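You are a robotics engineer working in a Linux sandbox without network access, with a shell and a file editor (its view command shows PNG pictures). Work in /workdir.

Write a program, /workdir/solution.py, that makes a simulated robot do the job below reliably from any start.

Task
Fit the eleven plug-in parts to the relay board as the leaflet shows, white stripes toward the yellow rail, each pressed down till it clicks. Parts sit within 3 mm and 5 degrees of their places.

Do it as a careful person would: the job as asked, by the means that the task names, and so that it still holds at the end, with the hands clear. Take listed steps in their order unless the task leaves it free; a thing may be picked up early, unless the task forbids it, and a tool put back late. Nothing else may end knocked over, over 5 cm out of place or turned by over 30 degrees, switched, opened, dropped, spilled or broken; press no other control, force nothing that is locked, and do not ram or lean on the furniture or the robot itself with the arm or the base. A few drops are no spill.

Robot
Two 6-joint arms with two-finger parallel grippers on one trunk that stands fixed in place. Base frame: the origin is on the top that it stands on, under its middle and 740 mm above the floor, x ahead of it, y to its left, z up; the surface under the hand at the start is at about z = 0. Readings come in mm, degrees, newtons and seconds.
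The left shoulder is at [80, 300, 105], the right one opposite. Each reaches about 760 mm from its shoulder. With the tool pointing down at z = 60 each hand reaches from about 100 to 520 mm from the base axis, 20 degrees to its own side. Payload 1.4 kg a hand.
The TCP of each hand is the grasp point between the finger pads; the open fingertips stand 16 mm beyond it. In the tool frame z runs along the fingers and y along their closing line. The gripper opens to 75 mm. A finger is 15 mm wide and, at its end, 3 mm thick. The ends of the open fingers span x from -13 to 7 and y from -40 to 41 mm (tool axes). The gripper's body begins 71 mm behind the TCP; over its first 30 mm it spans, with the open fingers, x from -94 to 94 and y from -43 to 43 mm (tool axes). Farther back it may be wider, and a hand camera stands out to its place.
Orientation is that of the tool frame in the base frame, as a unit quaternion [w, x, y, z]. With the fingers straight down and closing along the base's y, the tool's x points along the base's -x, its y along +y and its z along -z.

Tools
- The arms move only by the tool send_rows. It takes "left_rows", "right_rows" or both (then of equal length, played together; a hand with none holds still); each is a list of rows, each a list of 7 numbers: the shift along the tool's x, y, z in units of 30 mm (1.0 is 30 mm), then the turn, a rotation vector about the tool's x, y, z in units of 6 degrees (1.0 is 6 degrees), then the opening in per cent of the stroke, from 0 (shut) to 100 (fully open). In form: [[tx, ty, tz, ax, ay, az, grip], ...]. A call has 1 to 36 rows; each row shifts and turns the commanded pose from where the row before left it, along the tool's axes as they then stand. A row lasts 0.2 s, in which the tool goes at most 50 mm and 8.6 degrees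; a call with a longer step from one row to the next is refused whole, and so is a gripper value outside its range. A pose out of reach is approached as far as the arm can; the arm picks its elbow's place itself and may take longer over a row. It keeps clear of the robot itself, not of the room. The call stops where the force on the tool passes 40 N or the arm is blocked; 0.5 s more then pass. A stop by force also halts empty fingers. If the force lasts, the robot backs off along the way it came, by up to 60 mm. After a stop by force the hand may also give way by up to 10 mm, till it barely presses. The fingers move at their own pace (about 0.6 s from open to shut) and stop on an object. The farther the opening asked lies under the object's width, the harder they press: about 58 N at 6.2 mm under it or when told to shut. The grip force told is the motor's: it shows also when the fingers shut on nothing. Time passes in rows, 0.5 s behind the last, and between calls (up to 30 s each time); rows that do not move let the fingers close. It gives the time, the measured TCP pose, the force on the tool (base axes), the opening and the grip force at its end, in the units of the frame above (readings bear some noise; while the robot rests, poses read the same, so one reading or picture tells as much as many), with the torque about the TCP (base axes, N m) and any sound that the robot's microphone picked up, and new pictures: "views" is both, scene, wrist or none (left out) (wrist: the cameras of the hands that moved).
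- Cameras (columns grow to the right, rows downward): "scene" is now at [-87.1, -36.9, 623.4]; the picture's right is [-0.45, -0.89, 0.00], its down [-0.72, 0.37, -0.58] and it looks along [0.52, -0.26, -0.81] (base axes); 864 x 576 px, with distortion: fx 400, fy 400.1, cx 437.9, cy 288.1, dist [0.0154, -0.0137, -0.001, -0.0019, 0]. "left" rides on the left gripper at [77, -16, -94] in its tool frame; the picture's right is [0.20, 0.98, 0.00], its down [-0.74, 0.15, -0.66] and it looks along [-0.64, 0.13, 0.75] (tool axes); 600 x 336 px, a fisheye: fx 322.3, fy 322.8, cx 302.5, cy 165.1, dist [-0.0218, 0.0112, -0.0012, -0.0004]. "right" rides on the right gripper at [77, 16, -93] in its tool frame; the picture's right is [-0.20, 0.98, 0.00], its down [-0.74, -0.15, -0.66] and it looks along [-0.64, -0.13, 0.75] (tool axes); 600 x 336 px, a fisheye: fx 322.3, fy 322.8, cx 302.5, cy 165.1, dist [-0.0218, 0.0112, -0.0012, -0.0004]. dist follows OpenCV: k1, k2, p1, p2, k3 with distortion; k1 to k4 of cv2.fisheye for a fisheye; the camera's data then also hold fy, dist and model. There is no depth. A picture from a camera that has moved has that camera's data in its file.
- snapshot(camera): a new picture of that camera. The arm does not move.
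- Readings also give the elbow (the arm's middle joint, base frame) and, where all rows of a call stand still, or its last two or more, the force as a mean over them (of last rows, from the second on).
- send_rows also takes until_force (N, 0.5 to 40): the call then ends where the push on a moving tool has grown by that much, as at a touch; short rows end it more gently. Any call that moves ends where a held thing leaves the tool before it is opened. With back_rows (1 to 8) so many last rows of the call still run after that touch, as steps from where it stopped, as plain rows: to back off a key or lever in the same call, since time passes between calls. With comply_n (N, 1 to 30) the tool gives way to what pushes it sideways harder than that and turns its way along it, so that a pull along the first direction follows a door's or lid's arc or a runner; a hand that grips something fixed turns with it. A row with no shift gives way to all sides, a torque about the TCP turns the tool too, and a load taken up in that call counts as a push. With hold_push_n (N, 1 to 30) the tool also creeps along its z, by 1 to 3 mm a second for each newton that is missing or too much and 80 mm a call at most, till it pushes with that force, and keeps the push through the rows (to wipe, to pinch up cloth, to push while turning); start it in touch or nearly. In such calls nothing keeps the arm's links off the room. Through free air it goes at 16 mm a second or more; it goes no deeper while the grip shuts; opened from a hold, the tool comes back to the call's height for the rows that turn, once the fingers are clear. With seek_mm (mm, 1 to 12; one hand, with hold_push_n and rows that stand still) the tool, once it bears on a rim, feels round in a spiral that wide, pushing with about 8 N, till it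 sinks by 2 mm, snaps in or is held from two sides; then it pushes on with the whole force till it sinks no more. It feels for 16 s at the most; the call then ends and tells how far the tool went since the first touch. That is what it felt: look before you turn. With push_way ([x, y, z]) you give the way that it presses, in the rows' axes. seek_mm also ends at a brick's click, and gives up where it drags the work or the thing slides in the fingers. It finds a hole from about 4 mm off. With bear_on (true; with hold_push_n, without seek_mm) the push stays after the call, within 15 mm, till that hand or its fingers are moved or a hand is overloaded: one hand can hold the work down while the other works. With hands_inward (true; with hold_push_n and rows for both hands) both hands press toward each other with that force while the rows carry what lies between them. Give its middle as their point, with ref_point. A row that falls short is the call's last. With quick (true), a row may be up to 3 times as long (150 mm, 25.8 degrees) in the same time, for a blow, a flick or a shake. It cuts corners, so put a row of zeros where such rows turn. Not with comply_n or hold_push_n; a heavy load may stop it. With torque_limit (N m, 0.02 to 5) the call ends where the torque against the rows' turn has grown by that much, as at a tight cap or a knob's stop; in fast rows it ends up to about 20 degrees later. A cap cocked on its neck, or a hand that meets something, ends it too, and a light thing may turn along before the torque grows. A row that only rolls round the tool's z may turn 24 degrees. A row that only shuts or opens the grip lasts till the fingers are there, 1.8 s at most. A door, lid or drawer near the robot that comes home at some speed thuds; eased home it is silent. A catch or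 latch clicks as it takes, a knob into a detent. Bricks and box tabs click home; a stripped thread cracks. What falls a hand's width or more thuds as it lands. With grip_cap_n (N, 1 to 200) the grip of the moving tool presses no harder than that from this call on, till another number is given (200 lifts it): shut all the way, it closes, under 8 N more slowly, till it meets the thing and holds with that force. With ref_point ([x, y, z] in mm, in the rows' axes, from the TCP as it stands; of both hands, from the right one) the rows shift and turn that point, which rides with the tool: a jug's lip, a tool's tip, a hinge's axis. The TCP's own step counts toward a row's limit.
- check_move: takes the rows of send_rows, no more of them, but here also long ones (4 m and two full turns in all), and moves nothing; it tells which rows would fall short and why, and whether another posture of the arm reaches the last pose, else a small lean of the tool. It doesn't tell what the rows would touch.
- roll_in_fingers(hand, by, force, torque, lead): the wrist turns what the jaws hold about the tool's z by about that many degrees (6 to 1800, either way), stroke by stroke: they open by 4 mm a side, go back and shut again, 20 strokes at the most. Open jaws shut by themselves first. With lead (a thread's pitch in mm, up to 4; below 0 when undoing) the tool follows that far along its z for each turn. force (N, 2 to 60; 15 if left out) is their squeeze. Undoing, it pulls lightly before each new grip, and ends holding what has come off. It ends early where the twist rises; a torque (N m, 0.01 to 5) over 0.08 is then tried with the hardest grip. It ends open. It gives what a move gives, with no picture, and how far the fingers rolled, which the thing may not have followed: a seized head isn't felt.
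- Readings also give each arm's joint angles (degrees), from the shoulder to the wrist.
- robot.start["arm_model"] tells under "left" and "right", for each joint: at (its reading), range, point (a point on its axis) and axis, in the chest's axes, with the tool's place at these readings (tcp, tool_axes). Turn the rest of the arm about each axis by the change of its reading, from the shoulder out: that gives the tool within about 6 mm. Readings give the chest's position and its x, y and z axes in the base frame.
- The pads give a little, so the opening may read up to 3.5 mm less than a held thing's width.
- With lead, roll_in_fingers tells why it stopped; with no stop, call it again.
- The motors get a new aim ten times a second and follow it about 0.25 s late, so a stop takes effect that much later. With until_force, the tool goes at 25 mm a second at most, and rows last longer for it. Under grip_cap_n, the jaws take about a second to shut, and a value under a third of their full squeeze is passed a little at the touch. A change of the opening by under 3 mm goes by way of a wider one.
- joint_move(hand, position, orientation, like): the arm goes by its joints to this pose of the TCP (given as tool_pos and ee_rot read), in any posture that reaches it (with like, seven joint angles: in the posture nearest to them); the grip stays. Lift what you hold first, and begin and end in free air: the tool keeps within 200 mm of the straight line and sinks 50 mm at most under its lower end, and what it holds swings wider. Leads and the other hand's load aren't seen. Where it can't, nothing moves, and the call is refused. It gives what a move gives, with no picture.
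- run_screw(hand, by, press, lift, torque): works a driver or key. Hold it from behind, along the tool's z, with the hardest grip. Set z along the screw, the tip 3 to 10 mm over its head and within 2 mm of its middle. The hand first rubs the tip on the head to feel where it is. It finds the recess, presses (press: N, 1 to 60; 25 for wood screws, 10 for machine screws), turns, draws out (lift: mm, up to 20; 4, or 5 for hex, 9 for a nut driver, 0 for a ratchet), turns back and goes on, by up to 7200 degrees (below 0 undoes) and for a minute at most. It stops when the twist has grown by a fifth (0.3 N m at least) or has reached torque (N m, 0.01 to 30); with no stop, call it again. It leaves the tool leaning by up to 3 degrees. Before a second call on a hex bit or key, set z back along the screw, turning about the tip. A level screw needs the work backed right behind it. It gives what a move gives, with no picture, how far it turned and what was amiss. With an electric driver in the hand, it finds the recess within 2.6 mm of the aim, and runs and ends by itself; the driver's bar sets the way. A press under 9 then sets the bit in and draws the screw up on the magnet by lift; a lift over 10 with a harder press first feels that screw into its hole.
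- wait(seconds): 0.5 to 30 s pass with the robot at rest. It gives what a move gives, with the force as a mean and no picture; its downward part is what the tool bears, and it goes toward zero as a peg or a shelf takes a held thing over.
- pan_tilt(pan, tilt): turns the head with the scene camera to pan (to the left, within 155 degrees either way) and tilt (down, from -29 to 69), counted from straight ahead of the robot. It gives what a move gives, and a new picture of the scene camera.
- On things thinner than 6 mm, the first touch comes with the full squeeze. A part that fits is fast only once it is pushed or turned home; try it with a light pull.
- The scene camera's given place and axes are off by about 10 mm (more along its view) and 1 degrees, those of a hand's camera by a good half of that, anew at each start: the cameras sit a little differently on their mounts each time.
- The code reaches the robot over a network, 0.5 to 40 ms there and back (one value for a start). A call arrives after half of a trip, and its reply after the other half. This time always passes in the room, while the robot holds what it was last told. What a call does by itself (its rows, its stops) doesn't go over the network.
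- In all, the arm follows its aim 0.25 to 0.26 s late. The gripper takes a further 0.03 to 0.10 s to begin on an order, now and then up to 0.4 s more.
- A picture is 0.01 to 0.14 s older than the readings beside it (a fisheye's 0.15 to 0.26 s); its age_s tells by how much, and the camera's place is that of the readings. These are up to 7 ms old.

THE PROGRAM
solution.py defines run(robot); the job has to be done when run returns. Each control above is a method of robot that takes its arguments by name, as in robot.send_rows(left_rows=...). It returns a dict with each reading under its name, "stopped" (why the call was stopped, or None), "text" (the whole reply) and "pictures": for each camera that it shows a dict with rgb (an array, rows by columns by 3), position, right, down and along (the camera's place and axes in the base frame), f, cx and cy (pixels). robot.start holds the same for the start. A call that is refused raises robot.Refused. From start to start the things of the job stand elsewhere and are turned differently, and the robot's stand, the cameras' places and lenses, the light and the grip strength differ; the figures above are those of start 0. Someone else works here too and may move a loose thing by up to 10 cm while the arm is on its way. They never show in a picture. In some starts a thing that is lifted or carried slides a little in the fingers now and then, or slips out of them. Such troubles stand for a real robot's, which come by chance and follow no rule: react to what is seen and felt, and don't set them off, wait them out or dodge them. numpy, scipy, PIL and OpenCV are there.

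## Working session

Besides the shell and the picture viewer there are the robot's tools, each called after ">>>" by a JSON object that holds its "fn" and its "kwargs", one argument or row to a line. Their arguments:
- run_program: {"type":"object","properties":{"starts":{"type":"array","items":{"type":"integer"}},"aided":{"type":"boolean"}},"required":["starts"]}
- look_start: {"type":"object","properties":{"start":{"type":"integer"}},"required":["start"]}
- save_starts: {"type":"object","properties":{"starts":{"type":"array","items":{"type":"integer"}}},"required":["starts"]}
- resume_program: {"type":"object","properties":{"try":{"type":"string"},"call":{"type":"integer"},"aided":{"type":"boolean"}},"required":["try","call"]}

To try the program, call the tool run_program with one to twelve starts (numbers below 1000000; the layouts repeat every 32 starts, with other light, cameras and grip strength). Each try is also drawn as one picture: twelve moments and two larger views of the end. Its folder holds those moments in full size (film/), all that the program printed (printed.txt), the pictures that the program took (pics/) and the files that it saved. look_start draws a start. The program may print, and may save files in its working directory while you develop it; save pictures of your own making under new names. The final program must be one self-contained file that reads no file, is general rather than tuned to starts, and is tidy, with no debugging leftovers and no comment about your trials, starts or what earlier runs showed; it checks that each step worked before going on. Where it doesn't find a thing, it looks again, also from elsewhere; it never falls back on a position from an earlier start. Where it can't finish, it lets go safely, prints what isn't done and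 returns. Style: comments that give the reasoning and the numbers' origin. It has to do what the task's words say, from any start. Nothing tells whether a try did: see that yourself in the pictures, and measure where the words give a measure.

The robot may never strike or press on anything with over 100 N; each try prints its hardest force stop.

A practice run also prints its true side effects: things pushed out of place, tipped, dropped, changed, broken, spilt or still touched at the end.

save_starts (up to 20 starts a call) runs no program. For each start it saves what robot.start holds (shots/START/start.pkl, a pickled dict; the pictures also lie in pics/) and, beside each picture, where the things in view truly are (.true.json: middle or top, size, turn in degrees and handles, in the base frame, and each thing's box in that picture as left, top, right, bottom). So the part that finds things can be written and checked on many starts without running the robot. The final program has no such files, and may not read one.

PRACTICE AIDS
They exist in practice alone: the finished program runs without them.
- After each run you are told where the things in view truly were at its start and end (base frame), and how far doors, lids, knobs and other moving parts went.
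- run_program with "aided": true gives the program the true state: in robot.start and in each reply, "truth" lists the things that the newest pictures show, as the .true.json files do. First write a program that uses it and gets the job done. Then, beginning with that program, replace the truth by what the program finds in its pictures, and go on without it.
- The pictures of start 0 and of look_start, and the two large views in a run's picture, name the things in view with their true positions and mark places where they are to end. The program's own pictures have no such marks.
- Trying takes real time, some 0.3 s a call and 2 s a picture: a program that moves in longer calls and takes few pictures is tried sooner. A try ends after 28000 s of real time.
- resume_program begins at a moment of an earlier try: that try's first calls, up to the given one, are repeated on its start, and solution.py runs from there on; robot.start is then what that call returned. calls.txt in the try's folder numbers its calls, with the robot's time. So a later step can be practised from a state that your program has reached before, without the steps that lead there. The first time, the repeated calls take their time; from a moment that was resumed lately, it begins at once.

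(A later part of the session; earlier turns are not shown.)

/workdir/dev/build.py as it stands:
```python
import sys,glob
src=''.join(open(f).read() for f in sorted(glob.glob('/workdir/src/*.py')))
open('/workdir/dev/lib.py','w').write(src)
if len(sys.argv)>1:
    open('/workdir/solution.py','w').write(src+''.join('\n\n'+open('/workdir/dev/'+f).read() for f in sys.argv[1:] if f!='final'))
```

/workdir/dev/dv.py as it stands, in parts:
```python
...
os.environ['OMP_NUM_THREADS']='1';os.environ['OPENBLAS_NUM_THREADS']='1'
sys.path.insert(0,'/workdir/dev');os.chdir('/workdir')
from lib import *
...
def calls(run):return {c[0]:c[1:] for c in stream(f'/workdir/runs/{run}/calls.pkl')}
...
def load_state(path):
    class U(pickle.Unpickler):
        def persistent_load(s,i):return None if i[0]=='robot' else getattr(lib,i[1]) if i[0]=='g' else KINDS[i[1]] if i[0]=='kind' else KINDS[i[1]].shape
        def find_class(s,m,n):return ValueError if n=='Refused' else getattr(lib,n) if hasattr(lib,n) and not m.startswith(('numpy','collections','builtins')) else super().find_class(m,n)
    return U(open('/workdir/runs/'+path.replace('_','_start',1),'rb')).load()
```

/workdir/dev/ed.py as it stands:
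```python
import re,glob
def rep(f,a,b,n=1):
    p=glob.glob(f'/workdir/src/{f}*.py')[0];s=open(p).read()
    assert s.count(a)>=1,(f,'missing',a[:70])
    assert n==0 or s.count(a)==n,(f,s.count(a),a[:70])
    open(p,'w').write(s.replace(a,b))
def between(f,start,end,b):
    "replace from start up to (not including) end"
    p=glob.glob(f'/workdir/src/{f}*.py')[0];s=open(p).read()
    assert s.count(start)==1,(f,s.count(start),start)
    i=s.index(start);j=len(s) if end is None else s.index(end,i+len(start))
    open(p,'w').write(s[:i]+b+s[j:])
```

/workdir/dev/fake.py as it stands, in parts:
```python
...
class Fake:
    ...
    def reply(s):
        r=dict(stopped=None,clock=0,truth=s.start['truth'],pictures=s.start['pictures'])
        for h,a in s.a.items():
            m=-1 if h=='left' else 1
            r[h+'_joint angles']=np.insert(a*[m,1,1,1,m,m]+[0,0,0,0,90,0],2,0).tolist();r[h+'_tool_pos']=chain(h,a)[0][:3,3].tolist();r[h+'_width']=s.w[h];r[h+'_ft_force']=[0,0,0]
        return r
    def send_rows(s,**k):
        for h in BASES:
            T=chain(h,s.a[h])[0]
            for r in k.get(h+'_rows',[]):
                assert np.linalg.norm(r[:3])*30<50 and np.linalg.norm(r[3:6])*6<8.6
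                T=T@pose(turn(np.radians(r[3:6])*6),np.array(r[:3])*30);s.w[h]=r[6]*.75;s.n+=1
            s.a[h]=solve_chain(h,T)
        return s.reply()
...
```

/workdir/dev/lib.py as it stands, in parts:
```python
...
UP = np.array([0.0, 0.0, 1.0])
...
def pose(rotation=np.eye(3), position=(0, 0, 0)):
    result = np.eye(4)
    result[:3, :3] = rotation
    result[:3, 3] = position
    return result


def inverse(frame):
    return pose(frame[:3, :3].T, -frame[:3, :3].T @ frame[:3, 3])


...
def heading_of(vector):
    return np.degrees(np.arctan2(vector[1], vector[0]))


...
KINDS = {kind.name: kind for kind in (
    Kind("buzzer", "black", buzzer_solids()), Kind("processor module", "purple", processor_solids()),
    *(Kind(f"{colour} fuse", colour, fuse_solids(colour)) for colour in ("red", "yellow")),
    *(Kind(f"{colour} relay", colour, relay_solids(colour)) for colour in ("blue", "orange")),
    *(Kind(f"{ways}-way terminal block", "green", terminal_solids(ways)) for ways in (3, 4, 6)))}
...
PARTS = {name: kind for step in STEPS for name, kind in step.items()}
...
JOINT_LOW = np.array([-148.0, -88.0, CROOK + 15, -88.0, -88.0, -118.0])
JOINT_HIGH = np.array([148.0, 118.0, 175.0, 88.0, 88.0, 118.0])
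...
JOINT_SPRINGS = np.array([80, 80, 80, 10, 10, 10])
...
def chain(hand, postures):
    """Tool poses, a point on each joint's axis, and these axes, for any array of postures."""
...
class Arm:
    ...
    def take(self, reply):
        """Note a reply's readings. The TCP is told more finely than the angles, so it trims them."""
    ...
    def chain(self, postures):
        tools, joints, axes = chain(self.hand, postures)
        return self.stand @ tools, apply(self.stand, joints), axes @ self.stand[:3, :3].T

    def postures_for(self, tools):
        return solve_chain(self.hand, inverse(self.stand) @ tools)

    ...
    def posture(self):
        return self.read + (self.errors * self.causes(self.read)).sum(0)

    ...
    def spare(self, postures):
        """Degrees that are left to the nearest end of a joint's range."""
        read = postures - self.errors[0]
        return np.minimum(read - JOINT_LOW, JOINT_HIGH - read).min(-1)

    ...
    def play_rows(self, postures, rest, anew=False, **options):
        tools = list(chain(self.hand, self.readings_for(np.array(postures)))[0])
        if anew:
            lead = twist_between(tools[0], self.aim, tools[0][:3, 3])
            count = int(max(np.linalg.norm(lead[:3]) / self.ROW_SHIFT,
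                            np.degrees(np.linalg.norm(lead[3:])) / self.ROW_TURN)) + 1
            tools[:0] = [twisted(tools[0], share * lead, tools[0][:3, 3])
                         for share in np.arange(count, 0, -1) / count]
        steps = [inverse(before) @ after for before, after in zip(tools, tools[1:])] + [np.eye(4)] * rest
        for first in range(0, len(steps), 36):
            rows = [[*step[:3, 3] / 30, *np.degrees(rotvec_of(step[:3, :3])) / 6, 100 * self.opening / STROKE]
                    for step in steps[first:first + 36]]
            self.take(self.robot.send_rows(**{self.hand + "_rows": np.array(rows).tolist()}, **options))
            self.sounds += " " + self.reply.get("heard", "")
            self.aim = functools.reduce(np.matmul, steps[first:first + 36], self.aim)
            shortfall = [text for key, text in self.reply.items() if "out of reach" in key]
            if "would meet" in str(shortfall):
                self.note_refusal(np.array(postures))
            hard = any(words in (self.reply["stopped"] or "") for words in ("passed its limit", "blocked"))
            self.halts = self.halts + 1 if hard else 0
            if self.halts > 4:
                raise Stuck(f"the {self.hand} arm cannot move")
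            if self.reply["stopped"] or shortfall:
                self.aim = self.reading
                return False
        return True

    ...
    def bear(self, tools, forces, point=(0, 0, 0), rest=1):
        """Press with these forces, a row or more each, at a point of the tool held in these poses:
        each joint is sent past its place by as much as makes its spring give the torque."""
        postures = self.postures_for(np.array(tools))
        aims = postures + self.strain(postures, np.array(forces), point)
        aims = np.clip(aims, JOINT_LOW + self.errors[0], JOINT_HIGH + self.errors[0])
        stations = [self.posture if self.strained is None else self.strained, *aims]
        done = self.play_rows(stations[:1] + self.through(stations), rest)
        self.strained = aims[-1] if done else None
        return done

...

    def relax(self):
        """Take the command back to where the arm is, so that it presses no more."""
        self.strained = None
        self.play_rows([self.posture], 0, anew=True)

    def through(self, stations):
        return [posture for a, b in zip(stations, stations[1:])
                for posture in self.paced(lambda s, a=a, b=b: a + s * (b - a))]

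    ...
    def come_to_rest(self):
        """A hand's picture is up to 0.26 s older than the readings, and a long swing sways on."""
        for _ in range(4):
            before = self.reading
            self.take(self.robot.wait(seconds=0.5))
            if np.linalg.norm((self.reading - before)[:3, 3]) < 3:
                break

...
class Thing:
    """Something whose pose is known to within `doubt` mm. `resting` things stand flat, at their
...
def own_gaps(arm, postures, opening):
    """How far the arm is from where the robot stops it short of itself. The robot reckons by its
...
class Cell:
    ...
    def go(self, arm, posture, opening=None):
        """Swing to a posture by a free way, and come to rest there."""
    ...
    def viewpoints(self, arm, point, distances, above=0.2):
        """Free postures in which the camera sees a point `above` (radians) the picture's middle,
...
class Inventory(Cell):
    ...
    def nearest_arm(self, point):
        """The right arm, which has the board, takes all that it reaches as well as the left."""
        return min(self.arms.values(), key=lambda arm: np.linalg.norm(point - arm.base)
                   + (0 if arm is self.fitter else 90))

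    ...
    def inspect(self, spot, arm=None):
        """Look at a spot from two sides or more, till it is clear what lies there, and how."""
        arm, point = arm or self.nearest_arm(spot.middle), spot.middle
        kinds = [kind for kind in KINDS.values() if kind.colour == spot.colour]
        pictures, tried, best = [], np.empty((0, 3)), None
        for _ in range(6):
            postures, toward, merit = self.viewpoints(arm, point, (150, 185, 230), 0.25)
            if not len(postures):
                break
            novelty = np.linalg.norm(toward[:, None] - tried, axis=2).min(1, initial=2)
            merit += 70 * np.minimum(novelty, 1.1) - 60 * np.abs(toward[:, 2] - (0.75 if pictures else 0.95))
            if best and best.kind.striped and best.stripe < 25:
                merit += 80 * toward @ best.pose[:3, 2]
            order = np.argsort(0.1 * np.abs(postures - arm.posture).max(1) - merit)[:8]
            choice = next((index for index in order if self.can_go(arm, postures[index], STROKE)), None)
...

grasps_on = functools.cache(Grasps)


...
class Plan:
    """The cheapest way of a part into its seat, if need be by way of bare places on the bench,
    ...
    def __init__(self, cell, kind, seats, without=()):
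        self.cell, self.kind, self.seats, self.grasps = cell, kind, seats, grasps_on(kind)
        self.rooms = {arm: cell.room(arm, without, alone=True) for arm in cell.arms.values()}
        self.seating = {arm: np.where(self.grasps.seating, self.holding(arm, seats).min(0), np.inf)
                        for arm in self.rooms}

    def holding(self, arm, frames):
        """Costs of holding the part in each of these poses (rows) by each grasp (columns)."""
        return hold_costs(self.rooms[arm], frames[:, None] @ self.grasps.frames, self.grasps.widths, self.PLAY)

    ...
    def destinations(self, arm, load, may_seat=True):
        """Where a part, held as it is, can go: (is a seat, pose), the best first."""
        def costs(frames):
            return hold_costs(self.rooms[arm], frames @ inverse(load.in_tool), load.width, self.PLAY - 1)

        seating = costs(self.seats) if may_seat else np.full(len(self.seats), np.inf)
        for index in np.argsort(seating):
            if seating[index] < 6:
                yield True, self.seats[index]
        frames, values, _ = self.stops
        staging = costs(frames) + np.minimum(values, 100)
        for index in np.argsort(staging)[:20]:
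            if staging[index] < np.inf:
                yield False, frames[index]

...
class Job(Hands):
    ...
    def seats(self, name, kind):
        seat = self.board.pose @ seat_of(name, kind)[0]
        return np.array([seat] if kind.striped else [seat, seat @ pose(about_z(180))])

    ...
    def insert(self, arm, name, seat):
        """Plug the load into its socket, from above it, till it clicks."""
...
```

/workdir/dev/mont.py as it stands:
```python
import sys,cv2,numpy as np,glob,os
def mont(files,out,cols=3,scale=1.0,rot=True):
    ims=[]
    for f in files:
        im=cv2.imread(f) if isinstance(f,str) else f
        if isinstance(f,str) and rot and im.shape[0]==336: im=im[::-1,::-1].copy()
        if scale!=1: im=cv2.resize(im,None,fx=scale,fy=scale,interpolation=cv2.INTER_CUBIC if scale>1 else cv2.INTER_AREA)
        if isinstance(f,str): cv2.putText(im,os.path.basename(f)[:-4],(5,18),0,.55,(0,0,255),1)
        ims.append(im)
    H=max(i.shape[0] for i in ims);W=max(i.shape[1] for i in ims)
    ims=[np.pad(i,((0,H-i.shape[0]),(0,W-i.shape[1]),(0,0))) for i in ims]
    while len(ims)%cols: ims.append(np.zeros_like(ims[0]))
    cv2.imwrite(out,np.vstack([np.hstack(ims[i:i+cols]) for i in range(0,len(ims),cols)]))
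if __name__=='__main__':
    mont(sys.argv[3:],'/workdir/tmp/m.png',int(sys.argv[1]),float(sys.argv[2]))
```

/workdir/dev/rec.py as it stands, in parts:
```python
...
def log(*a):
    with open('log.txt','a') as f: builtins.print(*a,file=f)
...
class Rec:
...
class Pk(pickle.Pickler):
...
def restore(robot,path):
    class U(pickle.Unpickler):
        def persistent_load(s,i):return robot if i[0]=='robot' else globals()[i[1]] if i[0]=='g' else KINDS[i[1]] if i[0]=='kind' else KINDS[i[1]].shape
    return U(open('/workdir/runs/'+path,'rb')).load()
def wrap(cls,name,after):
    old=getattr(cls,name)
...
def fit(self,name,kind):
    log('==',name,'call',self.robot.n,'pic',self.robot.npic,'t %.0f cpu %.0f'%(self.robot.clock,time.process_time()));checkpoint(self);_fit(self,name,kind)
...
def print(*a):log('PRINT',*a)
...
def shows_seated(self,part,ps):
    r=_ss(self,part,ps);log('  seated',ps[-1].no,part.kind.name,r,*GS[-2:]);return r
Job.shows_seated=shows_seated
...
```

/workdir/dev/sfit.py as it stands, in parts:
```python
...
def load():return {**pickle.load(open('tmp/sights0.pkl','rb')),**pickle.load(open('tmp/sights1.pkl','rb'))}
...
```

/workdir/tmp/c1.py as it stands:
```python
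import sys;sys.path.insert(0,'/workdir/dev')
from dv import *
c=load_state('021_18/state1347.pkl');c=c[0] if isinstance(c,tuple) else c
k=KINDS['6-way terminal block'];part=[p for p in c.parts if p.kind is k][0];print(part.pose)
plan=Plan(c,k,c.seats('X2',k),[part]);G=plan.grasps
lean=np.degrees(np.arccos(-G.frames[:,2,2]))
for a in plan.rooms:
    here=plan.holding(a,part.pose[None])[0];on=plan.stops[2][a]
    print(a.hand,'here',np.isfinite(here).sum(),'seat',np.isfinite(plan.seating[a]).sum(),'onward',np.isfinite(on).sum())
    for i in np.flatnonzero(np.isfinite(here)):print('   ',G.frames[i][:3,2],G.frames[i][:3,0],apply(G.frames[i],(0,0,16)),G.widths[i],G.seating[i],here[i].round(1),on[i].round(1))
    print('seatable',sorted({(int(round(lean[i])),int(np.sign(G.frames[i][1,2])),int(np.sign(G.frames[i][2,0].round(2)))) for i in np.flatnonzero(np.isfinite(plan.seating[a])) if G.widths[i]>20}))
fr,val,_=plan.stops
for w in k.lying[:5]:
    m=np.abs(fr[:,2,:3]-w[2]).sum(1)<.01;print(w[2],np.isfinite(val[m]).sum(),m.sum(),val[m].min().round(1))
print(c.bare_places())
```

```bash
cd /workdir; export OMP_NUM_THREADS=1 OPENBLAS_NUM_THREADS=1; cat > tmp/e1.py <<'E'
import sys;sys.path.insert(0,'/workdir/dev')
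from ed import *
between('40','            hard = any(words','            if self.halts > 4','''            hard = any(words in (self.reply["stopped"] or "") for words in ("passed its limit", "blocked"))
            self.halts = self.halts + 1 if hard or shortfall and np.abs(self.read - before).max() < 0.5 else 0
''')
rep('40','''            self.take(self.robot.send_rows(**{self.hand''','''            before = self.read
            self.take(self.robot.send_rows(**{self.hand''')
rep('40','if self.halts > 4:','if self.halts > 6:')
between('40','        postures = self.postures_for(np.array(tools))\n        aims','    def relax','''        tools = np.array(tools)
        postures = self.postures_for(tools)
        aims = postures + self.strain(postures, np.array(forces), (tools @ [*point, 1])[:, :3])
        aims = np.clip(aims, JOINT_LOW + self.errors[0], JOINT_HIGH + self.errors[0])
        stations = [self.posture if self.strained is None else self.strained, *aims]
        done = self.play_rows(stations[:1] + self.through(stations), rest)
        self.strained = aims[-1] if done else None
        if not done:
            self.reset_aim()

    def strain(self, postures, forces, points):
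        """The degrees by which the joints' springs are wound up to give forces at these points."""
        _, joints, axes = self.chain(postures)
        levers = np.cross(axes, points[..., None, :] - joints) / 1000
        return np.degrees((levers * forces[..., None, :]).sum(-1) / JOINT_SPRINGS)

    def reset_aim(self):
        """A press that was cut short leaves the command far from the arm, and not known exactly.
        A move by the joints sets it outright."""
        with contextlib.suppress(self.robot.Refused):
            place, turned, angles = (self.reply[self.hand + key] for key in ("_tool_pos", "_ee_rot", "_joint angles"))
            self.take(self.robot.joint_move(hand=self.hand, position=place, orientation=turned, like=angles))

''')
rep('74','''        self.seating = {arm: np.where(self.grasps.seating, self.holding(arm, seats).min(0), np.inf)
                        for arm in self.rooms}
''','''        self.seating = {}
        for arm in self.rooms:
            costs = np.where(self.grasps.seating, self.holding(arm, seats), np.inf)
            seat, grasp = np.nonzero(costs < np.inf)
            costs[seat, grasp] += push_costs(arm, seats[seat] @ self.grasps.frames[grasp], seats[seat])
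            self.seating[arm] = costs.min(0)
''')
rep('74','''        for index in np.argsort(seating):
''','''        for index in np.argsort(seating + push_costs(arm, self.seats @ inverse(load.in_tool), self.seats)):
''')
rep('70','''grasps_on = functools.cache(Grasps)
''','''def push_costs(arm, tools, seats):
    """To press a part home (with up to 20 N) the command goes far past the arm. The robot lets
    it do that only as far as the arm itself could go."""
    postures = arm.postures_for(tools)
    aims = postures + arm.strain(postures, -20 * UP, seats[:, :3, 3])
    return np.clip(0.1 * (5 - own_gaps(arm, aims, 20)), 0, 4) + np.clip(-0.3 * arm.spare(aims), 0, 4)


grasps_on = functools.cache(Grasps)
''')
E
python3 tmp/e1.py; grep -n "bear(" src/*.py dev/rec.py; python3 dev/build.py rec.py; cat > tmp/c3.py <<'E'
import sys;sys.path.insert(0,'/workdir/dev')
from dv import *
for st in ('021_0/state346.pkl','021_26/state34.pkl','021_18/state1347.pkl','021_29/state398.pkl','021_21/state239.pkl'):
    c=load_state(st)[0];c.parts=[];c.spots=[];print(st,c.board.pose[:2,3],heading_of(c.board.pose[:,0]))
    a=c.arms['right'];a.refusals=[];fit=c.fitted={}
    for name,kn in PARTS.items():
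        k=KINDS[kn];seats=c.seats(name,k);p=Plan(c,k,seats);G=p.grasps
        h=np.where(G.seating,p.holding(a,seats),np.inf);ok=np.isfinite(h.min(0));extra=(p.seating[a]-h.min(0))[ok]
        lean=np.degrees(np.arccos(-G.frames[ok,2,2]))
        print('  ',name,ok.sum(),'extra>0.5:',(extra>.5).sum(),'>2:',(extra>2).sum(),'best',(p.seating[a]+G.costs).min().round(1),(h.min(0)+G.costs).min().round(1),'lean>=45',((lean>=44)).sum(),((lean>=44)&(extra<.5)).sum())
        c.fitted[name]=Thing(k,k.shape,seats[0],doubt=.5)
E
python3 tmp/c3.py 2>&1 | grep -v Warn | tail -62
```

```text
src/40_arm.py:199:    def bear(self, tools, forces, point=(0, 0, 0), rest=1):
src/78_hands.py:180:        arm.bear([shifted(start, share * shift) for share in shares], [-4 * UP + 2 * unit(shift) * (share > 0) for share in shares], tip)
src/82_job.py:200:        arm.bear([start], [-3 * UP], pins, rest=2)
src/82_job.py:205:            arm.bear([start] * 13, [*circle, -3 * UP], pins)
src/82_job.py:212:                arm.bear([shifted(here, (target[2, 3] + 1 - here[2, 3]) * UP)], [-force * UP], pins)
dev/rec.py:73:    def bear(a,T,F,*x,**k):
  h=np.where(G.seating,p.holding(a,seats),np.inf);ok=np.isfinite(h.min(0));extra=(p.seating[a]-h.min(0))[ok]
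021_0/state346.pkl [ 339.01 -311.  ] -90.99930532507759
   BZ1 130 extra>0.5: 2 >2: 0 best 1.7 1.7 lean>=45 8 6
   U1 50 extra>0.5: 8 >2: 6 best 2.1 2.1 lean>=45 6 1
   F1 114 extra>0.5: 16 >2: 10 best 1.6 1.6 lean>=45 18 2
   F2 112 extra>0.5: 22 >2: 18 best 1.6 1.6 lean>=45 16 0
   K1 83 extra>0.5: 0 >2: 0 best 1.3 1.3 lean>=45 9 9
   K2 97 extra>0.5: 0 >2: 0 best 1.3 1.3 lean>=45 17 17
   K3 92 extra>0.5: 0 >2: 0 best 1.3 1.3 lean>=45 14 14
   K4 79 extra>0.5: 0 >2: 0 best 1.3 1.3 lean>=45 8 8
   X1 87 extra>0.5: 15 >2: 12 best 1.4 1.4 lean>=45 18 8
   X2 80 extra>0.5: 18 >2: 17 best 1.4 1.4 lean>=45 11 1
   X3 77 extra>0.5: 13 >2: 11 best 1.4 1.4 lean>=45 5 1
021_26/state34.pkl [ 393. -204.] -45.00035777937733
   BZ1 100 extra>0.5: 0 >2: 0 best 1.7 1.7 lean>=45 7 7
   U1 39 extra>0.5: 0 >2: 0 best 2.1 2.1 lean>=45 6 6
   F1 120 extra>0.5: 14 >2: 6 best 1.6 1.6 lean>=45 28 14
   F2 114 extra>0.5: 0 >2: 0 best 1.6 1.6 lean>=45 24 24
   K1 92 extra>0.5: 0 >2: 0 best 1.3 1.3 lean>=45 18 18
   K2 87 extra>0.5: 0 >2: 0 best 1.3 1.3 lean>=45 21 21
   K3 63 extra>0.5: 0 >2: 0 best 1.3 1.3 lean>=45 11 11
   K4 49 extra>0.5: 0 >2: 0 best 1.3 1.3 lean>=45 6 6
   X1 92 extra>0.5: 17 >2: 14 best 1.4 1.4 lean>=45 20 10
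   X2 76 extra>0.5: 9 >2: 4 best 1.4 1.4 lean>=45 14 5
   X3 63 extra>0.5: 0 >2: 0 best 1.4 1.4 lean>=45 11 11
021_18/state1347.pkl [ 446.03 -188.01] -45.99885352701891
   BZ1 74 extra>0.5: 0 >2: 0 best 1.7 1.7 lean>=45 7 7
   U1 33 extra>0.5: 0 >2: 0 best 2.1 2.1 lean>=45 6 6
   F1 114 extra>0.5: 0 >2: 0 best 1.6 1.6 lean>=45 28 28
   F2 112 extra>0.5: 0 >2: 0 best 1.6 1.6 lean>=45 26 26
   K1 80 extra>0.5: 0 >2: 0 best 1.3 1.3 lean>=45 20 20
   K2 78 extra>0.5: 0 >2: 0 best 1.3 1.3 lean>=45 23 23
   K3 52 extra>0.5: 0 >2: 0 best 1.4 1.4 lean>=45 11 11
   K4 36 extra>0.5: 0 >2: 0 best 1.4 1.4 lean>=45 6 6
   X1 87 extra>0.5: 2 >2: 0 best 1.4 1.4 lean>=45 20 18
   X2 70 extra>0.5: 0 >2: 0 best 1.4 1.4 lean>=45 14 14
   X3 54 extra>0.5: 0 >2: 0 best 1.4 1.4 lean>=45 11 11
021_29/state398.pkl [ 446.   -177.02] -44.99920195531602
   BZ1 69 extra>0.5: 0 >2: 0 best 1.8 1.8 lean>=45 7 7
   U1 28 extra>0.5: 0 >2: 0 best 2.1 2.1 lean>=45 6 6
   F1 114 extra>0.5: 0 >2: 0 best 1.6 1.6 lean>=45 28 28
   F2 112 extra>0.5: 0 >2: 0 best 1.6 1.6 lean>=45 26 26
   K1 75 extra>0.5: 0 >2: 0 best 1.3 1.3 lean>=45 18 18
   K2 71 extra>0.5: 0 >2: 0 best 1.3 1.3 lean>=45 21 21
   K3 48 extra>0.5: 0 >2: 0 best 1.4 1.4 lean>=45 11 11
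   K4 28 extra>0.5: 0 >2: 0 best 1.4 1.4 lean>=45 6 6
   X1 86 extra>0.5: 0 >2: 0 best 1.4 1.4 lean>=45 20 20
   X2 65 extra>0.5: 0 >2: 0 best 1.4 1.4 lean>=45 14 14
   X3 48 extra>0.5: 0 >2: 0 best 1.4 1.4 lean>=45 11 11
021_21/state239.pkl [ 438. -174.] -44.99944556391741
   BZ1 77 extra>0.5: 0 >2: 0 best 1.7 1.7 lean>=45 7 7
   U1 30 extra>0.5: 0 >2: 0 best 2.1 2.1 lean>=45 6 6
   F1 118 extra>0.5: 0 >2: 0 best 1.6 1.6 lean>=45 28 28
   F2 112 extra>0.5: 0 >2: 0 best 1.6 1.6 lean>=45 26 26
   K1 80 extra>0.5: 0 >2: 0 best 1.3 1.3 lean>=45 18 18
   K2 76 extra>0.5: 0 >2: 0 best 1.3 1.3 lean>=45 22 22
   K3 50 extra>0.5: 0 >2: 0 best 1.3 1.3 lean>=45 11 11
   K4 32 extra>0.5: 0 >2: 0 best 1.4 1.4 lean>=45 6 6
   X1 86 extra>0.5: 0 >2: 0 best 1.4 1.4 lean>=45 20 20
   X2 68 extra>0.5: 0 >2: 0 best 1.4 1.4 lean>=45 14 14
   X3 51 extra>0.5: 0 >2: 0 best 1.4 1.4 lean>=45 11 11
```

```bash
cd /workdir; export OMP_NUM_THREADS=1 OPENBLAS_NUM_THREADS=1; cat > tmp/c3.py <<'E'
import sys;sys.path.insert(0,'/workdir/dev')
from dv import *
c=load_state('021_0/state346.pkl')[0];a=c.arms['right'];a.refusals=[]
C=calls('021_start0');a.take(C[338][2]);seat=c.seats('F2',KINDS['yellow fuse'])[:1]
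for F in (0,7,12,13.4,17,20,22):
    aims=a.posture+a.strain(a.posture[None],-F*UP,seat[:,:3,3]);print(F,aims,own_gaps(a,aims,20),a.spare(aims))
E
python3 tmp/c3.py; grep -h "push" runs/021_start*/log.txt runs/016_start*/log.txt | grep fuse | sed 's/end.*z \[/z [/' | cut -c1-150
```

```text
0 [[ 12.46 -38.85 158.56  10.45   9.62   7.03]] [40.] [16.84]
7 [[ 12.46 -37.61 160.65  17.4    8.95   7.04]] [14.52] [14.75]
12 [[ 12.46 -36.72 162.14  22.37   8.47   7.05]] [-8.8] [13.26]
13.4 [[ 12.46 -36.47 162.56  23.76   8.33   7.05]] [-15.13] [12.84]
17 [[ 12.46 -35.83 163.63  27.33   7.99   7.05]] [-30.58] [11.77]
20 [[ 12.46 -35.3  164.52  30.31   7.7    7.06]] [-41.68] [10.88]
22 [[ 12.46 -34.94 165.12  32.3    7.51   7.06]] [-47.27] [10.28]
  push 245 red fuse True 3:6.0 o3:5.4 7:1.3 12:-3.4! z [ 0.8 -0.  -0.6]
  push 339 yellow fuse True 3:5.6 o3:4.7 7:-0.3 12:-3.4 17:-5.8! z [ 0.8 -0.  -0.6]
  push 390 red fuse True 3:5.3 o3:4.3 7:1.9 12:-2.3 17:-1.0! z [ 0.6  0.6 -0.6]
  push 1523 yellow fuse True 3:6.7 o3:4.3 7:1.3 12:-1.1 17:-5.6! z [ 0.6  0.6 -0.5]
  push 234 red fuse True 3:7.6 o3:5.6 7:3.1 12:-0.1 17:-5.1! z [ 0.6  0.6 -0.6]
  push 331 red fuse True 3:5.1 o3:4.4 7:1.7 12:-4.3! z [ 0.5  0.5 -0.7]
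  push 428 yellow fuse True 3:5.7 o3:4.0 7:1.4 12:-3.6! z [ 0.6  0.6 -0.6]
  push 224 red fuse True 3:5.7 o3:4.8 7:1.8 12:-3.0! z [ 0.6  0.6 -0.6]
  push 288 yellow fuse True 3:7.0 o3:5.2 7:1.0 12:-3.6! z [ 0.6  0.6 -0.6]
  push 165 red fuse True 3:5.3 o3:4.6 7:1.8 12:-2.9! z [ 0.6  0.6 -0.6]
  push 279 yellow fuse True 3:6.0 o3:4.7 7:2.0 12:-3.5! z [ 0.5  0.5 -0.7]
  push 151 red fuse True 3:5.0 o3:4.6 7:1.6 12:-2.8! z [ 0.8 -0.  -0.5]
  push 184 yellow fuse True 3:6.4 o3:4.8 7:1.4 12:-6.3! z [ 0.9 -0.  -0.5]
  push 217 red fuse True 3:5.2 o3:4.7 7:2.3 12:-3.0! z [ 0.5  0.5 -0.6]
  push 273 yellow fuse True 3:5.2 o3:4.9 7:2.0 12:-2.9! z [ 0.5  0.5 -0.7]
  push 252 red fuse True 3:5.7 o3:4.6 7:2.4 12:-3.5! z [ 0.5  0.5 -0.7]
  push 360 yellow fuse True 3:4.8 o3:3.9 7:1.9 12:-2.8 17:0.7 22:-1.2! z [ 0.6  0.6 -0.5]
  push 241 red fuse True 3:4.5 o3:4.4 7:1.1 12:-2.5! z [ 0.5  0.5 -0.7]
  push 281 yellow fuse True 3:6.3 o3:4.9 7:1.8 12:-2.7! z [ 0.6  0.6 -0.6]
  push 146 red fuse True 3:12.3 o3:11.2 7:7.2! z [ 0.8  0.  -0.5]
  push 204 yellow fuse True 3:5.7 o3:4.7 7:1.8 12:-2.2! z [ 0.7  0.  -0.7]
```

```bash
cd /workdir; export OMP_NUM_THREADS=1 OPENBLAS_NUM_THREADS=1; cat > tmp/e1.py <<'E'
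import sys;sys.path.insert(0,'/workdir/dev')
from ed import *
rep('70','(with up to 20 N)','(with 17 N or so)')
rep('70','-20 * UP, seats','-17 * UP, seats')
rep('70','np.clip(0.1 * (5 - own_gaps(arm, aims, 20)), 0, 4)','np.clip(-0.08 * own_gaps(arm, aims, 20), 0, 4)')
rep('64','(150, 185, 230), 0.25','(150, 185, 230, 280, 340), 0.25')
E
python3 tmp/e1.py; python3 dev/build.py rec.py; cat > tmp/c3.py <<'E'
import sys;sys.path.insert(0,'/workdir/dev')
from dv import *
for st,col in (('021_29/state398.pkl','blue'),('021_21/state239.pkl','yellow')):
    c=load_state(st)[0]
    for s in c.spots:
        if s.colour!=col: continue
        print(st,s.middle,[round(np.linalg.norm((s.middle-a.base)[:2])) for a in c.arms.values()])
        a=c.nearest_arm(s.middle)
        for d in (150,185,230,280,340):
            for ab in (.25,.4):
                P,T,M=c.viewpoints(a,s.middle,(d,),ab);print('  ',a.hand,d,ab,len(P),T[:,2].max(initial=0).round(2), np.ptp(np.degrees(np.arctan2(T[:,1],T[:,0]))%360).round() if len(T) else '')
E
python3 tmp/c3.py; grep -n "F2" -A6 runs/021_start21/log.txt | head -20 | cut -c1-200
```

```text
021_29/state398.pkl [ 803.65 -386.25   12.  ] [1013, 763]
   right 150 0.25 0 0.0 
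   right 150 0.4 0 0.0 
   right 185 0.25 0 0.0 
   right 185 0.4 0 0.0 
   right 230 0.25 0 0.0 
   right 230 0.4 1 0.79 0.0
   right 280 0.25 10 0.69 63.0
   right 280 0.4 13 0.79 87.0
   right 340 0.25 37 0.75 95.0
   right 340 0.4 43 0.82 85.0
021_21/state239.pkl [ 794.26 -323.79   12.  ] [970, 746]
   right 150 0.25 0 0.0 
   right 150 0.4 0 0.0 
   right 185 0.25 0 0.0 
   right 185 0.4 0 0.0 
   right 230 0.25 1 0.8 0.0
   right 230 0.4 6 0.79 86.0
   right 280 0.25 32 0.85 95.0
   right 280 0.4 27 0.81 86.0
   right 340 0.25 47 0.85 101.0
   right 340 0.4 53 0.81 84.0
49:== F2 call 239 pic 55 t 505 cpu 107
50-inspect 56 yellow [ 794.3 -323.8   12. ] -> None
51-look round 59 ora(292,218) blu(86,84) ora(413,-1) gre(559,-281) yel(788,-328) blu(380,-309) blu(408,-326) gre(432,-422) gre(232,-307) 2 0
52-inspect 60 yellow [ 788.1 -328.3   12. ] -> None
53-inspect 70 yellow [ 796.8 -333.3   12. ] -> None
54-inspect 77 yellow [ 794.7 -332.5   12. ] -> None
55-inspect 80 yellow [ 794.2 -327.7   12. ] -> None
--
58:== F2 call 354 pic 92 t 774 cpu 141
59-look round 95 ora(291,218) blu(86,84) ora(413,-1) gre(559,-282) yel(788,-328) blu(381,-308) blu(408,-326) gre(432,-422) gre(233,-307) 2 0
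60-inspect 96 yellow [ 788.1 -328.8   12. ] -> None
61-inspect 106 yellow [ 797.6 -335.6   12. ] -> None
62-inspect 112 yellow [ 794.9 -331.4   12. ] -> None
63-inspect 118 yellow [ 794.3 -330.6   12. ] -> None
64-inspect 125 yellow [ 794.8 -332.1   12. ] -> None
--
246:== F2 call 1239 pic 274 t 2880 cpu 803
247-inspect 277 yellow [ 486.2 -142.4   36. ] -> None
248-inspect 278 yellow [ 788.3 -335.2   12. ] -> None
249-look round 281 yel(788,-328) yel(449,-109) 2 0
```

```bash
cd /workdir; export OMP_NUM_THREADS=1 OPENBLAS_NUM_THREADS=1; python3 - <<'E'
s=open('dev/rec.py').read()
s=s.replace("""else KINDS[i[1]].shape
    return U(open('/workdir/runs/'+path""","""else KINDS[i[1]].shape
        def find_class(s,m,n):return ValueError if n=='Refused' else globals()[n] if n in globals() and not m.startswith(('numpy','collections','builtins')) else super().find_class(m,n)
    return U(open('/workdir/runs/'+path""")
s=s.replace("log('  seated',ps[-1].no,","log('  seated',ps and ps[-1].no,")
open('dev/rec.py','w').write(s)
E
cat > dev/res.sh <<'E'
#!/bin/bash
# usage: dev/res.sh 021_start21 239 "F2 K1"   (builds solution.py that resumes there and fits these)
cat > /workdir/dev/exp_res.py <<F
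def run(robot):
    robot=Rec(robot);c,x=restore(robot,'$1/state$2.pkl');c.__dict__.pop('troubles',None);robot.n=$2
    for a in c.arms.values():a.take(robot.start)
    try:
        for name in '$3'.split():c.fit(name,KINDS[PARTS[name]])
    except Exception:log(traceback.format_exc())
    log('end',list(c.fitted))
F
cd /workdir; python3 dev/build.py rec.py exp_res.py
E
chmod +x dev/res.sh; dev/res.sh 021_start21 239 F2
```

```text
(no output)
```

>>> {"fn": "resume_program", "kwargs": {
  "try": "021_start21",
  "call": 239,
  "aided": true
}}

```text
start 21: the program ran to its end; ended at 780 s after 128 calls; force stops 1, the hardest at 40 N; side effects: none; picture: runs/023_start21/film.png
truly, at the start (base frame, mm): blue relay middle [96.0, 69.0, 19.0], turned 105.0 degrees; orange relay middle [297.0, 203.0, 19.0], turned 127.0 degrees; orange relay middle [420.0, -14.0, 19.0], turned -173.0 degrees; blue relay middle [399.0, -325.0, 19.0], turned -124.0 degrees; red fuse middle [312.0, -88.0, 7.0], turned 101.0 degrees; yellow fuse middle [815.0, -344.0, 5.0], turned -99.0 degrees; processor module middle [644.0, -249.0, 13.0], turned -153.0 degrees; plug-in buzzer middle [431.0, 91.0, 16.0], turned -169.0 degrees; three-way terminal block middle [448.0, -435.0, 13.0], turned -16.0 degrees; six-way terminal block middle [575.0, -295.0, 8.0], turned 101.0 degrees; four-way terminal block middle [252.0, -322.0, 13.0], turned -114.0 degrees; kitting block middle [633.0, -385.0, 6.0], turned -45.0 degrees; kitting block middle [251.0, -4.0, 6.0], turned -45.0 degrees; leaflet middle [695.0, -79.0, 133.0], turned -41.0 degrees
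truly, at the end (base frame, mm): orange relay middle [297.0, 203.0, 19.0], turned 127.0 degrees; orange relay middle [420.0, -14.0, 19.0], turned -173.0 degrees; blue relay middle [399.0, -325.0, 19.0], turned -124.0 degrees; red fuse middle [385.0, -132.0, 40.0], turned 135.0 degrees; yellow fuse middle [425.0, -172.0, 40.0], turned 135.0 degrees; processor module middle [470.0, -217.0, 39.0], turned -45.0 degrees; plug-in buzzer middle [510.0, -265.0, 41.0], turned -45.0 degrees; six-way terminal block middle [575.0, -295.0, 8.0], turned 100.0 degrees; four-way terminal block middle [252.0, -322.0, 13.0], turned -114.0 degrees; kitting block middle [251.0, -3.0, 6.0], turned -45.0 degrees; leaflet middle [695.0, -79.0, 133.0], turned -41.0 degrees; kitting block middle [632.0, -386.0, 6.0], turned -45.0 degrees
```

```bash
cd /workdir; cat runs/023_start21/log.txt | cut -c1-250
```

```text
== F2 call 239 pic 0 t 0 cpu 1
inspect 2 yellow [ 794.3 -323.8   12. ] -> yellow fuse [ 815.5 -343.1    4.2] yaw -99 tilt 89 | true yellow fu [815.0, -344.0, 5.0] -99.0 88
  recheck 3 [ 0.2 -1.8  0.2 -0.1 -0.8  0.3] 0.90/0.95/633 yellow fuse [ 815.6 -344.9    4.4] yaw -99 tilt 90 | true yellow fu [815.0, -344.0, 5.0] -99.0 88
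   ! 255 {'stopped': '13 (right hand): the force on the tool passed its limit at 40 N (the readings ar'}
  dragged 257 right [-62.8 -16.8   0. ] [ 0.8 -0.3 -0.5] [ 0.2  0.9 -0.3] [-4.2 55.6 68.1 -4.2 15.9 74.6]
inspect 5 yellow [ 785.5 -331.7    4.2] -> yellow fuse [ 803.4 -346.5    4.4] yaw -100 tilt 89 | true yellow fu [804.0, -346.0, 5.0] -100.0 88
  recheck 6 [ 1.5  0.7  0.2  0.1 -0.9  1.1] 0.92/0.94/661 yellow fuse [ 804.9 -345.8    4.6] yaw -99 tilt 89 | true yellow fu [804.0, -346.0, 5.0] -100.0 88
  dragged 275 right [-46.  46.   0.] [ 0.9 -0.  -0.5] [-0.1 -1.  -0. ] [  7.8  50.2  81.7 -10.5   9.7 -89. ]
inspect 8 yellow [ 745.8 -284.3    4.3] -> yellow fuse [ 757.  -299.2    4.4] yaw 87 tilt 89 | true yellow fu [758.0, -299.0, 5.0] -93.0 88
  recheck 9 [ 0.4 -0.7 -0.3  0.2 -0.7  0.2] 0.88/0.68/751 yellow fuse [ 757.5 -299.9    4.1] yaw 87 tilt 89 | true yellow fu [758.0, -299.0, 5.0] -93.0 88
  dragged 293 right [-62.8  16.8   0. ] [ 0.7 -0.3 -0.7] [ 0.2  1.  -0.2] [ 3.2 40.5 84.  11.6 18.7 88. ]
inspect 11 yellow [ 683.2 -268.8    4.3] -> yellow fuse [ 696.7 -286.2    4.4] yaw 91 tilt 89 | true yellow fu [697.0, -286.0, 5.0] -89.0 88
  recheck 12 [-0.   0.6  0.1 -0.  -0.5 -0.5] 0.91/0.78/853 yellow fuse [ 696.6 -285.6    4.5] yaw 91 tilt 89 | true yellow fu [697.0, -286.0, 5.0] -89.0 88
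  dragged 311 right [-46.  46.   0.] [ 0.5  0.  -0.9] [ 0.2 -1.   0.1] [ 13.   43.1  69.9  38.2   7.1 -94.6]
inspect 14 yellow [ 637.1 -222.     4.2] -> yellow fuse [ 653.1 -238.9    4.5] yaw -85 tilt 88 | true yellow fu [653.0, -239.0, 5.0] -85.0 88
  recheck 15 [-0.5  0.2  0.1  0.  -0.9 -0. ] 0.93/0.76/752 yellow fuse [ 652.6 -238.6    4.6] yaw -85 tilt 89 | true yellow fu [653.0, -239.0, 5.0] -85.0 88
  picked 325 right rough width 29.6 of 32.0 [ 1.1  1.  17.2] [-0.  -0.9 -0.5]
  approach 329 short 3.9 [2.5 0.5 4.2]
  aside 331 [ 153.3 -107.2    3.3]
inspect 17 yellow [ 153.3 -107.2    3.3] -> yellow fuse [ 164.  -122.9    4.2] yaw -90 tilt 88 | true yellow fu [164.0, -123.0, 5.0] -90.0 88
  recheck 18 [-1.3  0.9  1.3  0.1  0.2 -0.1] 0.95/0.85/939 yellow fuse [ 162.7 -122.     5.5] yaw -90 tilt 88 | true yellow fu [164.0, -123.0, 5.0] -90.0 88
  picked 345 right  width 29.0 of 30.0 [ 0.   0.  20.2] [-0.  -0.8 -0.6]
  load 19 True [ 0.6  0.3 -0.3  0.3 -0.9 -0.3] 0.95/0.74/879 0.94/0.76/889
  load 20 True [-0.1 -0.2  0.1 -0.2 -0.4 -0.2] 0.93/0.85/876 0.90/0.66/811
  load 21 True [-0.   0.   0.  -0.  -0.1 -0.1] 0.92/0.87/885 0.77/0.21/733
  push 362 yellow fuse True 3:7.2 o3:5.0 7:1.7 12:-2.8! end [-3.1 -0.6 -3.  -0.6  1.2  0.2] F [ 1.2  0.9 10.8] z [ 0.6  0.6 -0.6]
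  seated 22 yellow fuse True 0.64/0.68/665 0.64/0.68/665
end ['BZ1', 'U1', 'F1', 'F2']
```

```bash
cd /workdir; export OMP_NUM_THREADS=1 OPENBLAS_NUM_THREADS=1; cat > tmp/c2.py <<'E'
import sys;sys.path.insert(0,'/workdir/dev')
from dv import *
C=calls(sys.argv[1]);h=sys.argv[4] if len(sys.argv)>4 else 'right'
for n in range(int(sys.argv[2]),int(sys.argv[3])+1):
    nm,k,r=C[n]
    rows=k.get(h+'_rows')
    print(n,nm,len(rows) if rows else '',{q:v for q,v in k.items() if 'rows' not in q and nm=='send_rows'},np.round(r.get(h+'_tool_pos',0),1),np.round(r.get(h+'_ft_force',0),0),r.get(h+'_width'),np.delete(r.get(h+'_joint angles',[0]*3),2),r.get('stopped') or '',[ v for q,v in r.items() if 'reach' in q] or '', r.get('heard',''))
E
python3 tmp/c2.py 023_start21 249 258 | cut -c1-420; python3 - <<'E'
import sys;sys.path.insert(0,'/workdir/dev')
from dv import *
C=calls('023_start21');print(C[255][2]['text']);print(np.array(C[255][1]['right_rows'])[:15]*[30,30,30,6,6,6,1])
E
```

```text
249 send_rows 2 {} [ 767.9 -348.3   32.9] [-3. -1. -0.] 0.3 [ -3.4  63.5  53.9   2.2 106.6  75.1]   
250 send_rows 4 {'until_force': 13} [ 794.5 -341.4   25.7] [-5.  1.  1.] 0.3 [ -2.6  74.8  33.5  10.8 107.   75.3]   
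251 send_rows 2 {} [ 794.1 -340.7   19.7] [10. -0.  0.] 0.3 [ -2.5  74.5  35.7   8.5 107.2  75.9]   
252 send_rows 2 {} [ 791.3 -340.8   19. ] [-4. -0.  0.] 0.3 [ -2.5  73.9  36.4   9.2 107.2  75.9]   
253 send_rows 2 {} [ 791.5 -340.3   20.2] [ 9. -1. -1.] 0.3 [ -2.4  73.7  36.6   9.1 107.5  75.6]   
254 send_rows 2 {} [ 791.5 -341.1   20.7] [ 3. -1.  0.] 0.3 [ -2.5  73.6  36.7   9.  107.3  75.3]   
255 send_rows 26 {} [ 772.6 -345.3   18.2] [1. 0. 0.] 0.3 [ -3.   66.1  52.1   1.1 107.1  75.2] stopped in row 13 (right hand): the force on the tool passed its limit at 40 N (the readings are from after the stop); the commanded pose is now the measured one  
256 joint_move  {} [ 772.1 -344.8   17.7] [-0. -1.  0.] 0.3 [ -2.9  66.1  52.1   1.4 107.   75.1]   
257 send_rows 4 {} [ 740.4 -355.1   36.5] [ 7. -1. -1.] 0.3 [ -4.2  55.6  68.1  -4.2 105.9  74.6]   
258 send_rows 14 {} [ 702.7 -332.3  129.1] [-10.   2.  -2.] 74.7 [-11.2  53.2  45.8  38.   71.9  98.9]   
clock: 546.7
left_tool_pos: [343.6, 243.1, 660.5]
left_ee_rot: [0.872, 0.026, 0.48, -0.096]
left_ft_force: [-1.1, -0.1, -0.2]
left_moment: [0.03, 0.01, 0.04]
left_width: 75.0
left_gripper_force: 0.0
left_joint angles: [12.8, -19.8, 0.0, 65.2, 11.9, 93.0, 1.4]
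left_elbow: [-6.5, 314.5, 353.2]
right_tool_pos: [772.6, -345.3, 18.2]
right_ee_rot: [0.479, 0.596, 0.615, 0.191]
right_ft_force: [1.1, 0.4, 0.2]
right_moment: [0.0, -0.07, -0.02]
right_width: 0.3
right_gripper_force: 0.1
right_joint angles: [-3.0, 66.1, 0.0, 52.1, 1.1, 107.1, 75.2]
right_elbow: [322.2, -314.7, 210.2]
right joints allow a turn about the tool's z of: [40.0, -60.0]
chest position: [-0.0, -0.2, 104.9]
chest axes: [[1.0, 0.0, 0.0], [0.0, 1.0, 0.0], [0.0, 0.0, 1.0]]
head pan, tilt: [-35.1, 36.8]
stops so far: 1, the hardest at 40 N
stopped in row 13 (right hand): the force on the tool passed its limit at 40 N (the readings are from after the stop); the commanded pose is now the measured one
[[  9.26 -29.06   5.1    3.97   1.08  -1.7    0.  ]
 [  9.52 -28.63   5.58   3.97   1.11  -1.7    0.  ]
 [  0.     0.     0.     0.     0.     0.     0.  ]
 [  0.     0.     0.     0.     0.     0.     0.  ]
 [  0.     0.     0.     0.     0.     0.     0.  ]
 [ -4.29 -13.3   -0.02   2.01  -0.45  -0.61   0.  ]
 [ -1.16  -2.38  -2.23   0.01   0.01   0.01   0.  ]
 [ -1.16  -2.36  -2.21   0.     0.01   0.01   0.  ]
 [ -1.16  -2.34  -2.2    0.     0.01   0.01   0.  ]
 [ -1.16  -2.33  -2.2    0.     0.01   0.01   0.  ]
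 [ -1.16  -2.32  -2.19   0.     0.01   0.01   0.  ]
 [ -1.16  -2.31  -2.18   0.     0.01   0.01   0.  ]
 [ -1.16  -2.3   -2.18   0.     0.01   0.01   0.  ]
 [ -1.16  -2.29  -2.17   0.     0.01   0.01   0.  ]
 [ -1.16  -2.29  -2.17   0.     0.01   0.01   0.  ]]
```

```bash
cd /workdir; export OMP_NUM_THREADS=1 OPENBLAS_NUM_THREADS=1; dev/res.sh 021_start29 398 K4
```

```text
(no output)
```

>>> {"fn": "resume_program", "kwargs": {
  "try": "021_start29",
  "call": 398,
  "aided": true
}}

```text
start 29: the program ran to its end; ended at 917 s after 107 calls; force stops 0; side effects: none; picture: runs/024_start29/film.png
truly, at the start (base frame, mm): blue relay middle [311.0, 138.0, 19.0], turned -52.0 degrees; orange relay middle [125.0, 104.0, 19.0], turned -169.0 degrees; orange relay middle [125.0, -145.0, 19.0], turned 134.0 degrees; blue relay middle [798.0, -397.0, 19.0], turned 25.0 degrees; red fuse middle [210.0, 146.0, 5.0], turned -39.0 degrees; yellow fuse middle [411.0, -328.0, 5.0], turned -139.0 degrees; processor module middle [437.0, -396.0, 13.0], turned -119.0 degrees; plug-in buzzer middle [366.0, 80.0, 16.0], turned 27.0 degrees; three-way terminal block middle [483.0, -370.0, 13.0], turned 165.0 degrees; six-way terminal block middle [337.0, -298.0, 13.0], turned -171.0 degrees; four-way terminal block middle [234.0, 177.0, 13.0], turned -76.0 degrees; kitting block middle [633.0, -385.0, 6.0], turned -45.0 degrees; kitting block middle [251.0, -4.0, 6.0], turned -45.0 degrees; leaflet middle [646.0, -33.0, 133.0], turned -34.0 degrees
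truly, at the end (base frame, mm): blue relay middle [422.0, -96.0, 45.0], turned -45.0 degrees; orange relay middle [493.0, -166.0, 45.0], turned -45.0 degrees; orange relay middle [457.0, -131.0, 45.0], turned -45.0 degrees; blue relay middle [528.0, -201.0, 45.0], turned -45.0 degrees; red fuse middle [385.0, -132.0, 40.0], turned 135.0 degrees; yellow fuse middle [425.0, -172.0, 40.0], turned 135.0 degrees; processor module middle [470.0, -217.0, 39.0], turned -45.0 degrees; plug-in buzzer middle [510.0, -265.0, 41.0], turned -46.0 degrees; three-way terminal block middle [483.0, -370.0, 13.0], turned 165.0 degrees; six-way terminal block middle [337.0, -298.0, 13.0], turned -171.0 degrees; four-way terminal block middle [234.0, 177.0, 13.0], turned -76.0 degrees; leaflet middle [646.0, -33.0, 133.0], turned -34.0 degrees; kitting block middle [633.0, -385.0, 6.0], turned -45.0 degrees; kitting block middle [251.0, -4.0, 6.0], turned -45.0 degrees
```

```bash
cd /workdir; export OMP_NUM_THREADS=1 OPENBLAS_NUM_THREADS=1; cat runs/024_start29/log.txt | cut -c1-250; python3 tmp/c1.py 2>&1 | cut -c1-220 | tail -50
```

```text
== K4 call 398 pic 0 t 0 cpu 1
inspect 2 blue [ 803.7 -386.2   12. ] -> blue relay [ 797.9 -395.3   18.8] yaw 26 tilt 1 | true blue rela [798.0, -397.0, 19.0] 25.0 0
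  recheck 3 [ 0.2 -0.6 -1.  -0.5  0.3  0. ] 0.92/0.71/1185 blue relay [ 798.1 -395.9   17.8] yaw 26 tilt 0 | true blue rela [798.0, -397.0, 19.0] 25.0 0
  dragged 412 right [-46.  46.   0.] [ 0.9 -0.4 -0.4] [ 0.4  0.9 -0.1] [ -3.1  49.3  86.4 -15.   18.3  86.9]
inspect 8 blue [ 740.3 -339.4   19. ] -> blue relay [ 797.3 -390.5   13. ] yaw 47 tilt 90 | true blue rela [796.0, -390.0, 14.0] 47.0 90
  recheck 9 [ 0.6  1.4 -0.5  0.7 -0.3  0.4] 0.93/0.70/1334 blue relay [ 797.9 -389.1   12.5] yaw 48 tilt 90 | true blue rela [796.0, -390.0, 14.0] 47.0 90
  dragged 440 right [-46.  46.   0.] [ 0.9  0.2 -0.5] [ 0.2 -1.   0. ] [  -3.5   49.2   80.8   -6.3  -13.8 -101.6]
inspect 13 blue [ 748.7 -329.4   13.3] -> blue relay [ 758.2 -347.    13.2] yaw 49 tilt 90 | true blue rela [757.0, -347.0, 14.0] 49.0 90
  recheck 14 [ 2.1 -0.   0.6 -0.1  0.2 -0.5] 0.73/0.85/847 blue relay [ 760.3 -347.    13.8] yaw 49 tilt 90 | true blue rela [757.0, -347.0, 14.0] 49.0 90
  picked 463 right rough width 20.3 of 30.0 [ 1.2  1.3 29.6] [ 0.2  0.6 -0.8]
  approach 469 short 2.7 [-2.5  3.1  3.9]
  aside 471 [ 192.7 -112.8   12.6]
inspect 16 blue [ 192.7 -112.8   12.6] -> blue relay [ 192.2 -120.3   13.5] yaw -171 tilt 91 | true blue rela [192.0, -120.0, 14.0] -172.0 90
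  recheck 17 [-0.1  0.7 -0.4 -0.2  0.  -0.3] 0.92/0.75/1032 blue relay [ 192.1 -119.7   13.1] yaw -172 tilt 90 | true blue rela [192.0, -120.0, 14.0] -172.0 90
  picked 484 right  width 20.4 of 20.6 [ 0.   7.  25.5] [ 0.   0.8 -0.6]
  load 18 True [-0.4 -0.1  0.1 -0.1 -1.3 -0.2] 0.91/0.75/1004 0.91/0.76/1004
  load 19 True [ 0.3  0.3 -0.7  0.   0.2  0.2] 0.88/0.82/1003 0.67/0.31/872
  load 20 True [ 0.2 -0.  -0.3 -0.2 -0.  -0. ] 0.87/0.78/990 0.87/0.78/991
  push 500 blue relay True 3:5.1 o3:4.9 7:2.6 12:0.2 17:-3.3! end [-3.1 -1.8 -3.4 -0.1  1.  -0.7] F [-0.1  0.4 17.2] z [ 0.6  0.6 -0.6]
  seated 21 blue relay True 0.56/0.49/636 0.55/0.45/617
end ['BZ1', 'U1', 'F1', 'F2', 'K1', 'K2', 'K3', 'K4']
[[  -0.49   -0.      0.87  277.55]
 [   0.87    0.      0.49 -327.58]
 [  -0.      1.     -0.      7.29]
 [   0.      0.      0.      1.  ]]
left here 0 seat 8 onward 201
seatable []
right here 5 seat 70 onward 203
    [-0.   -0.71  0.71] [-0.   -0.71 -0.71] [-0.  -1.  24.4] 30.0 False 0.6 inf
    [-0.   -0.87  0.5 ] [-0.   -0.5  -0.87] [-0.  -2.  21.4] 30.0 False 0.4 inf
    [-0.   -0.97  0.26] [-0.   -0.26 -0.97] [-0.  -3.  18.4] 30.0 False 0.2 inf
    [-0. -1. -0.] [ 0.  0. -1.] [-0.  -5.  15.4] 30.0 False 0.2 inf
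    [-0.   -0.97 -0.26] [ 0.    0.26 -0.97] [-0.  -3.  15.4] 30.0 False 0.2 inf
seatable [(0, 0, 0), (5, -1, 1), (5, 1, -1), (10, -1, 1), (10, 1, -1), (15, -1, 1), (15, 1, -1), (20, 1, -1), (25, 1, -1), (30, 1, -1), (35, 1, -1), (40, 1, -1), (45, 1, -1), (50, 1, -1), (55, 1, -1), (60, 1, -1)]
[0. 0. 1.] 96 96 4.6
[ 0.    1.   -0.01] 0 96 inf
[ 0. -1.  0.] 96 96 6.9
[-1.  0.  0.] 96 96 6.5
[1. 0. 0.] 96 96 10.8
[array([320., 160.,   0.]), array([ 230., -470.,    0.]), array([140., 130.,   0.]), array([320.,  70.,   0.])]
```

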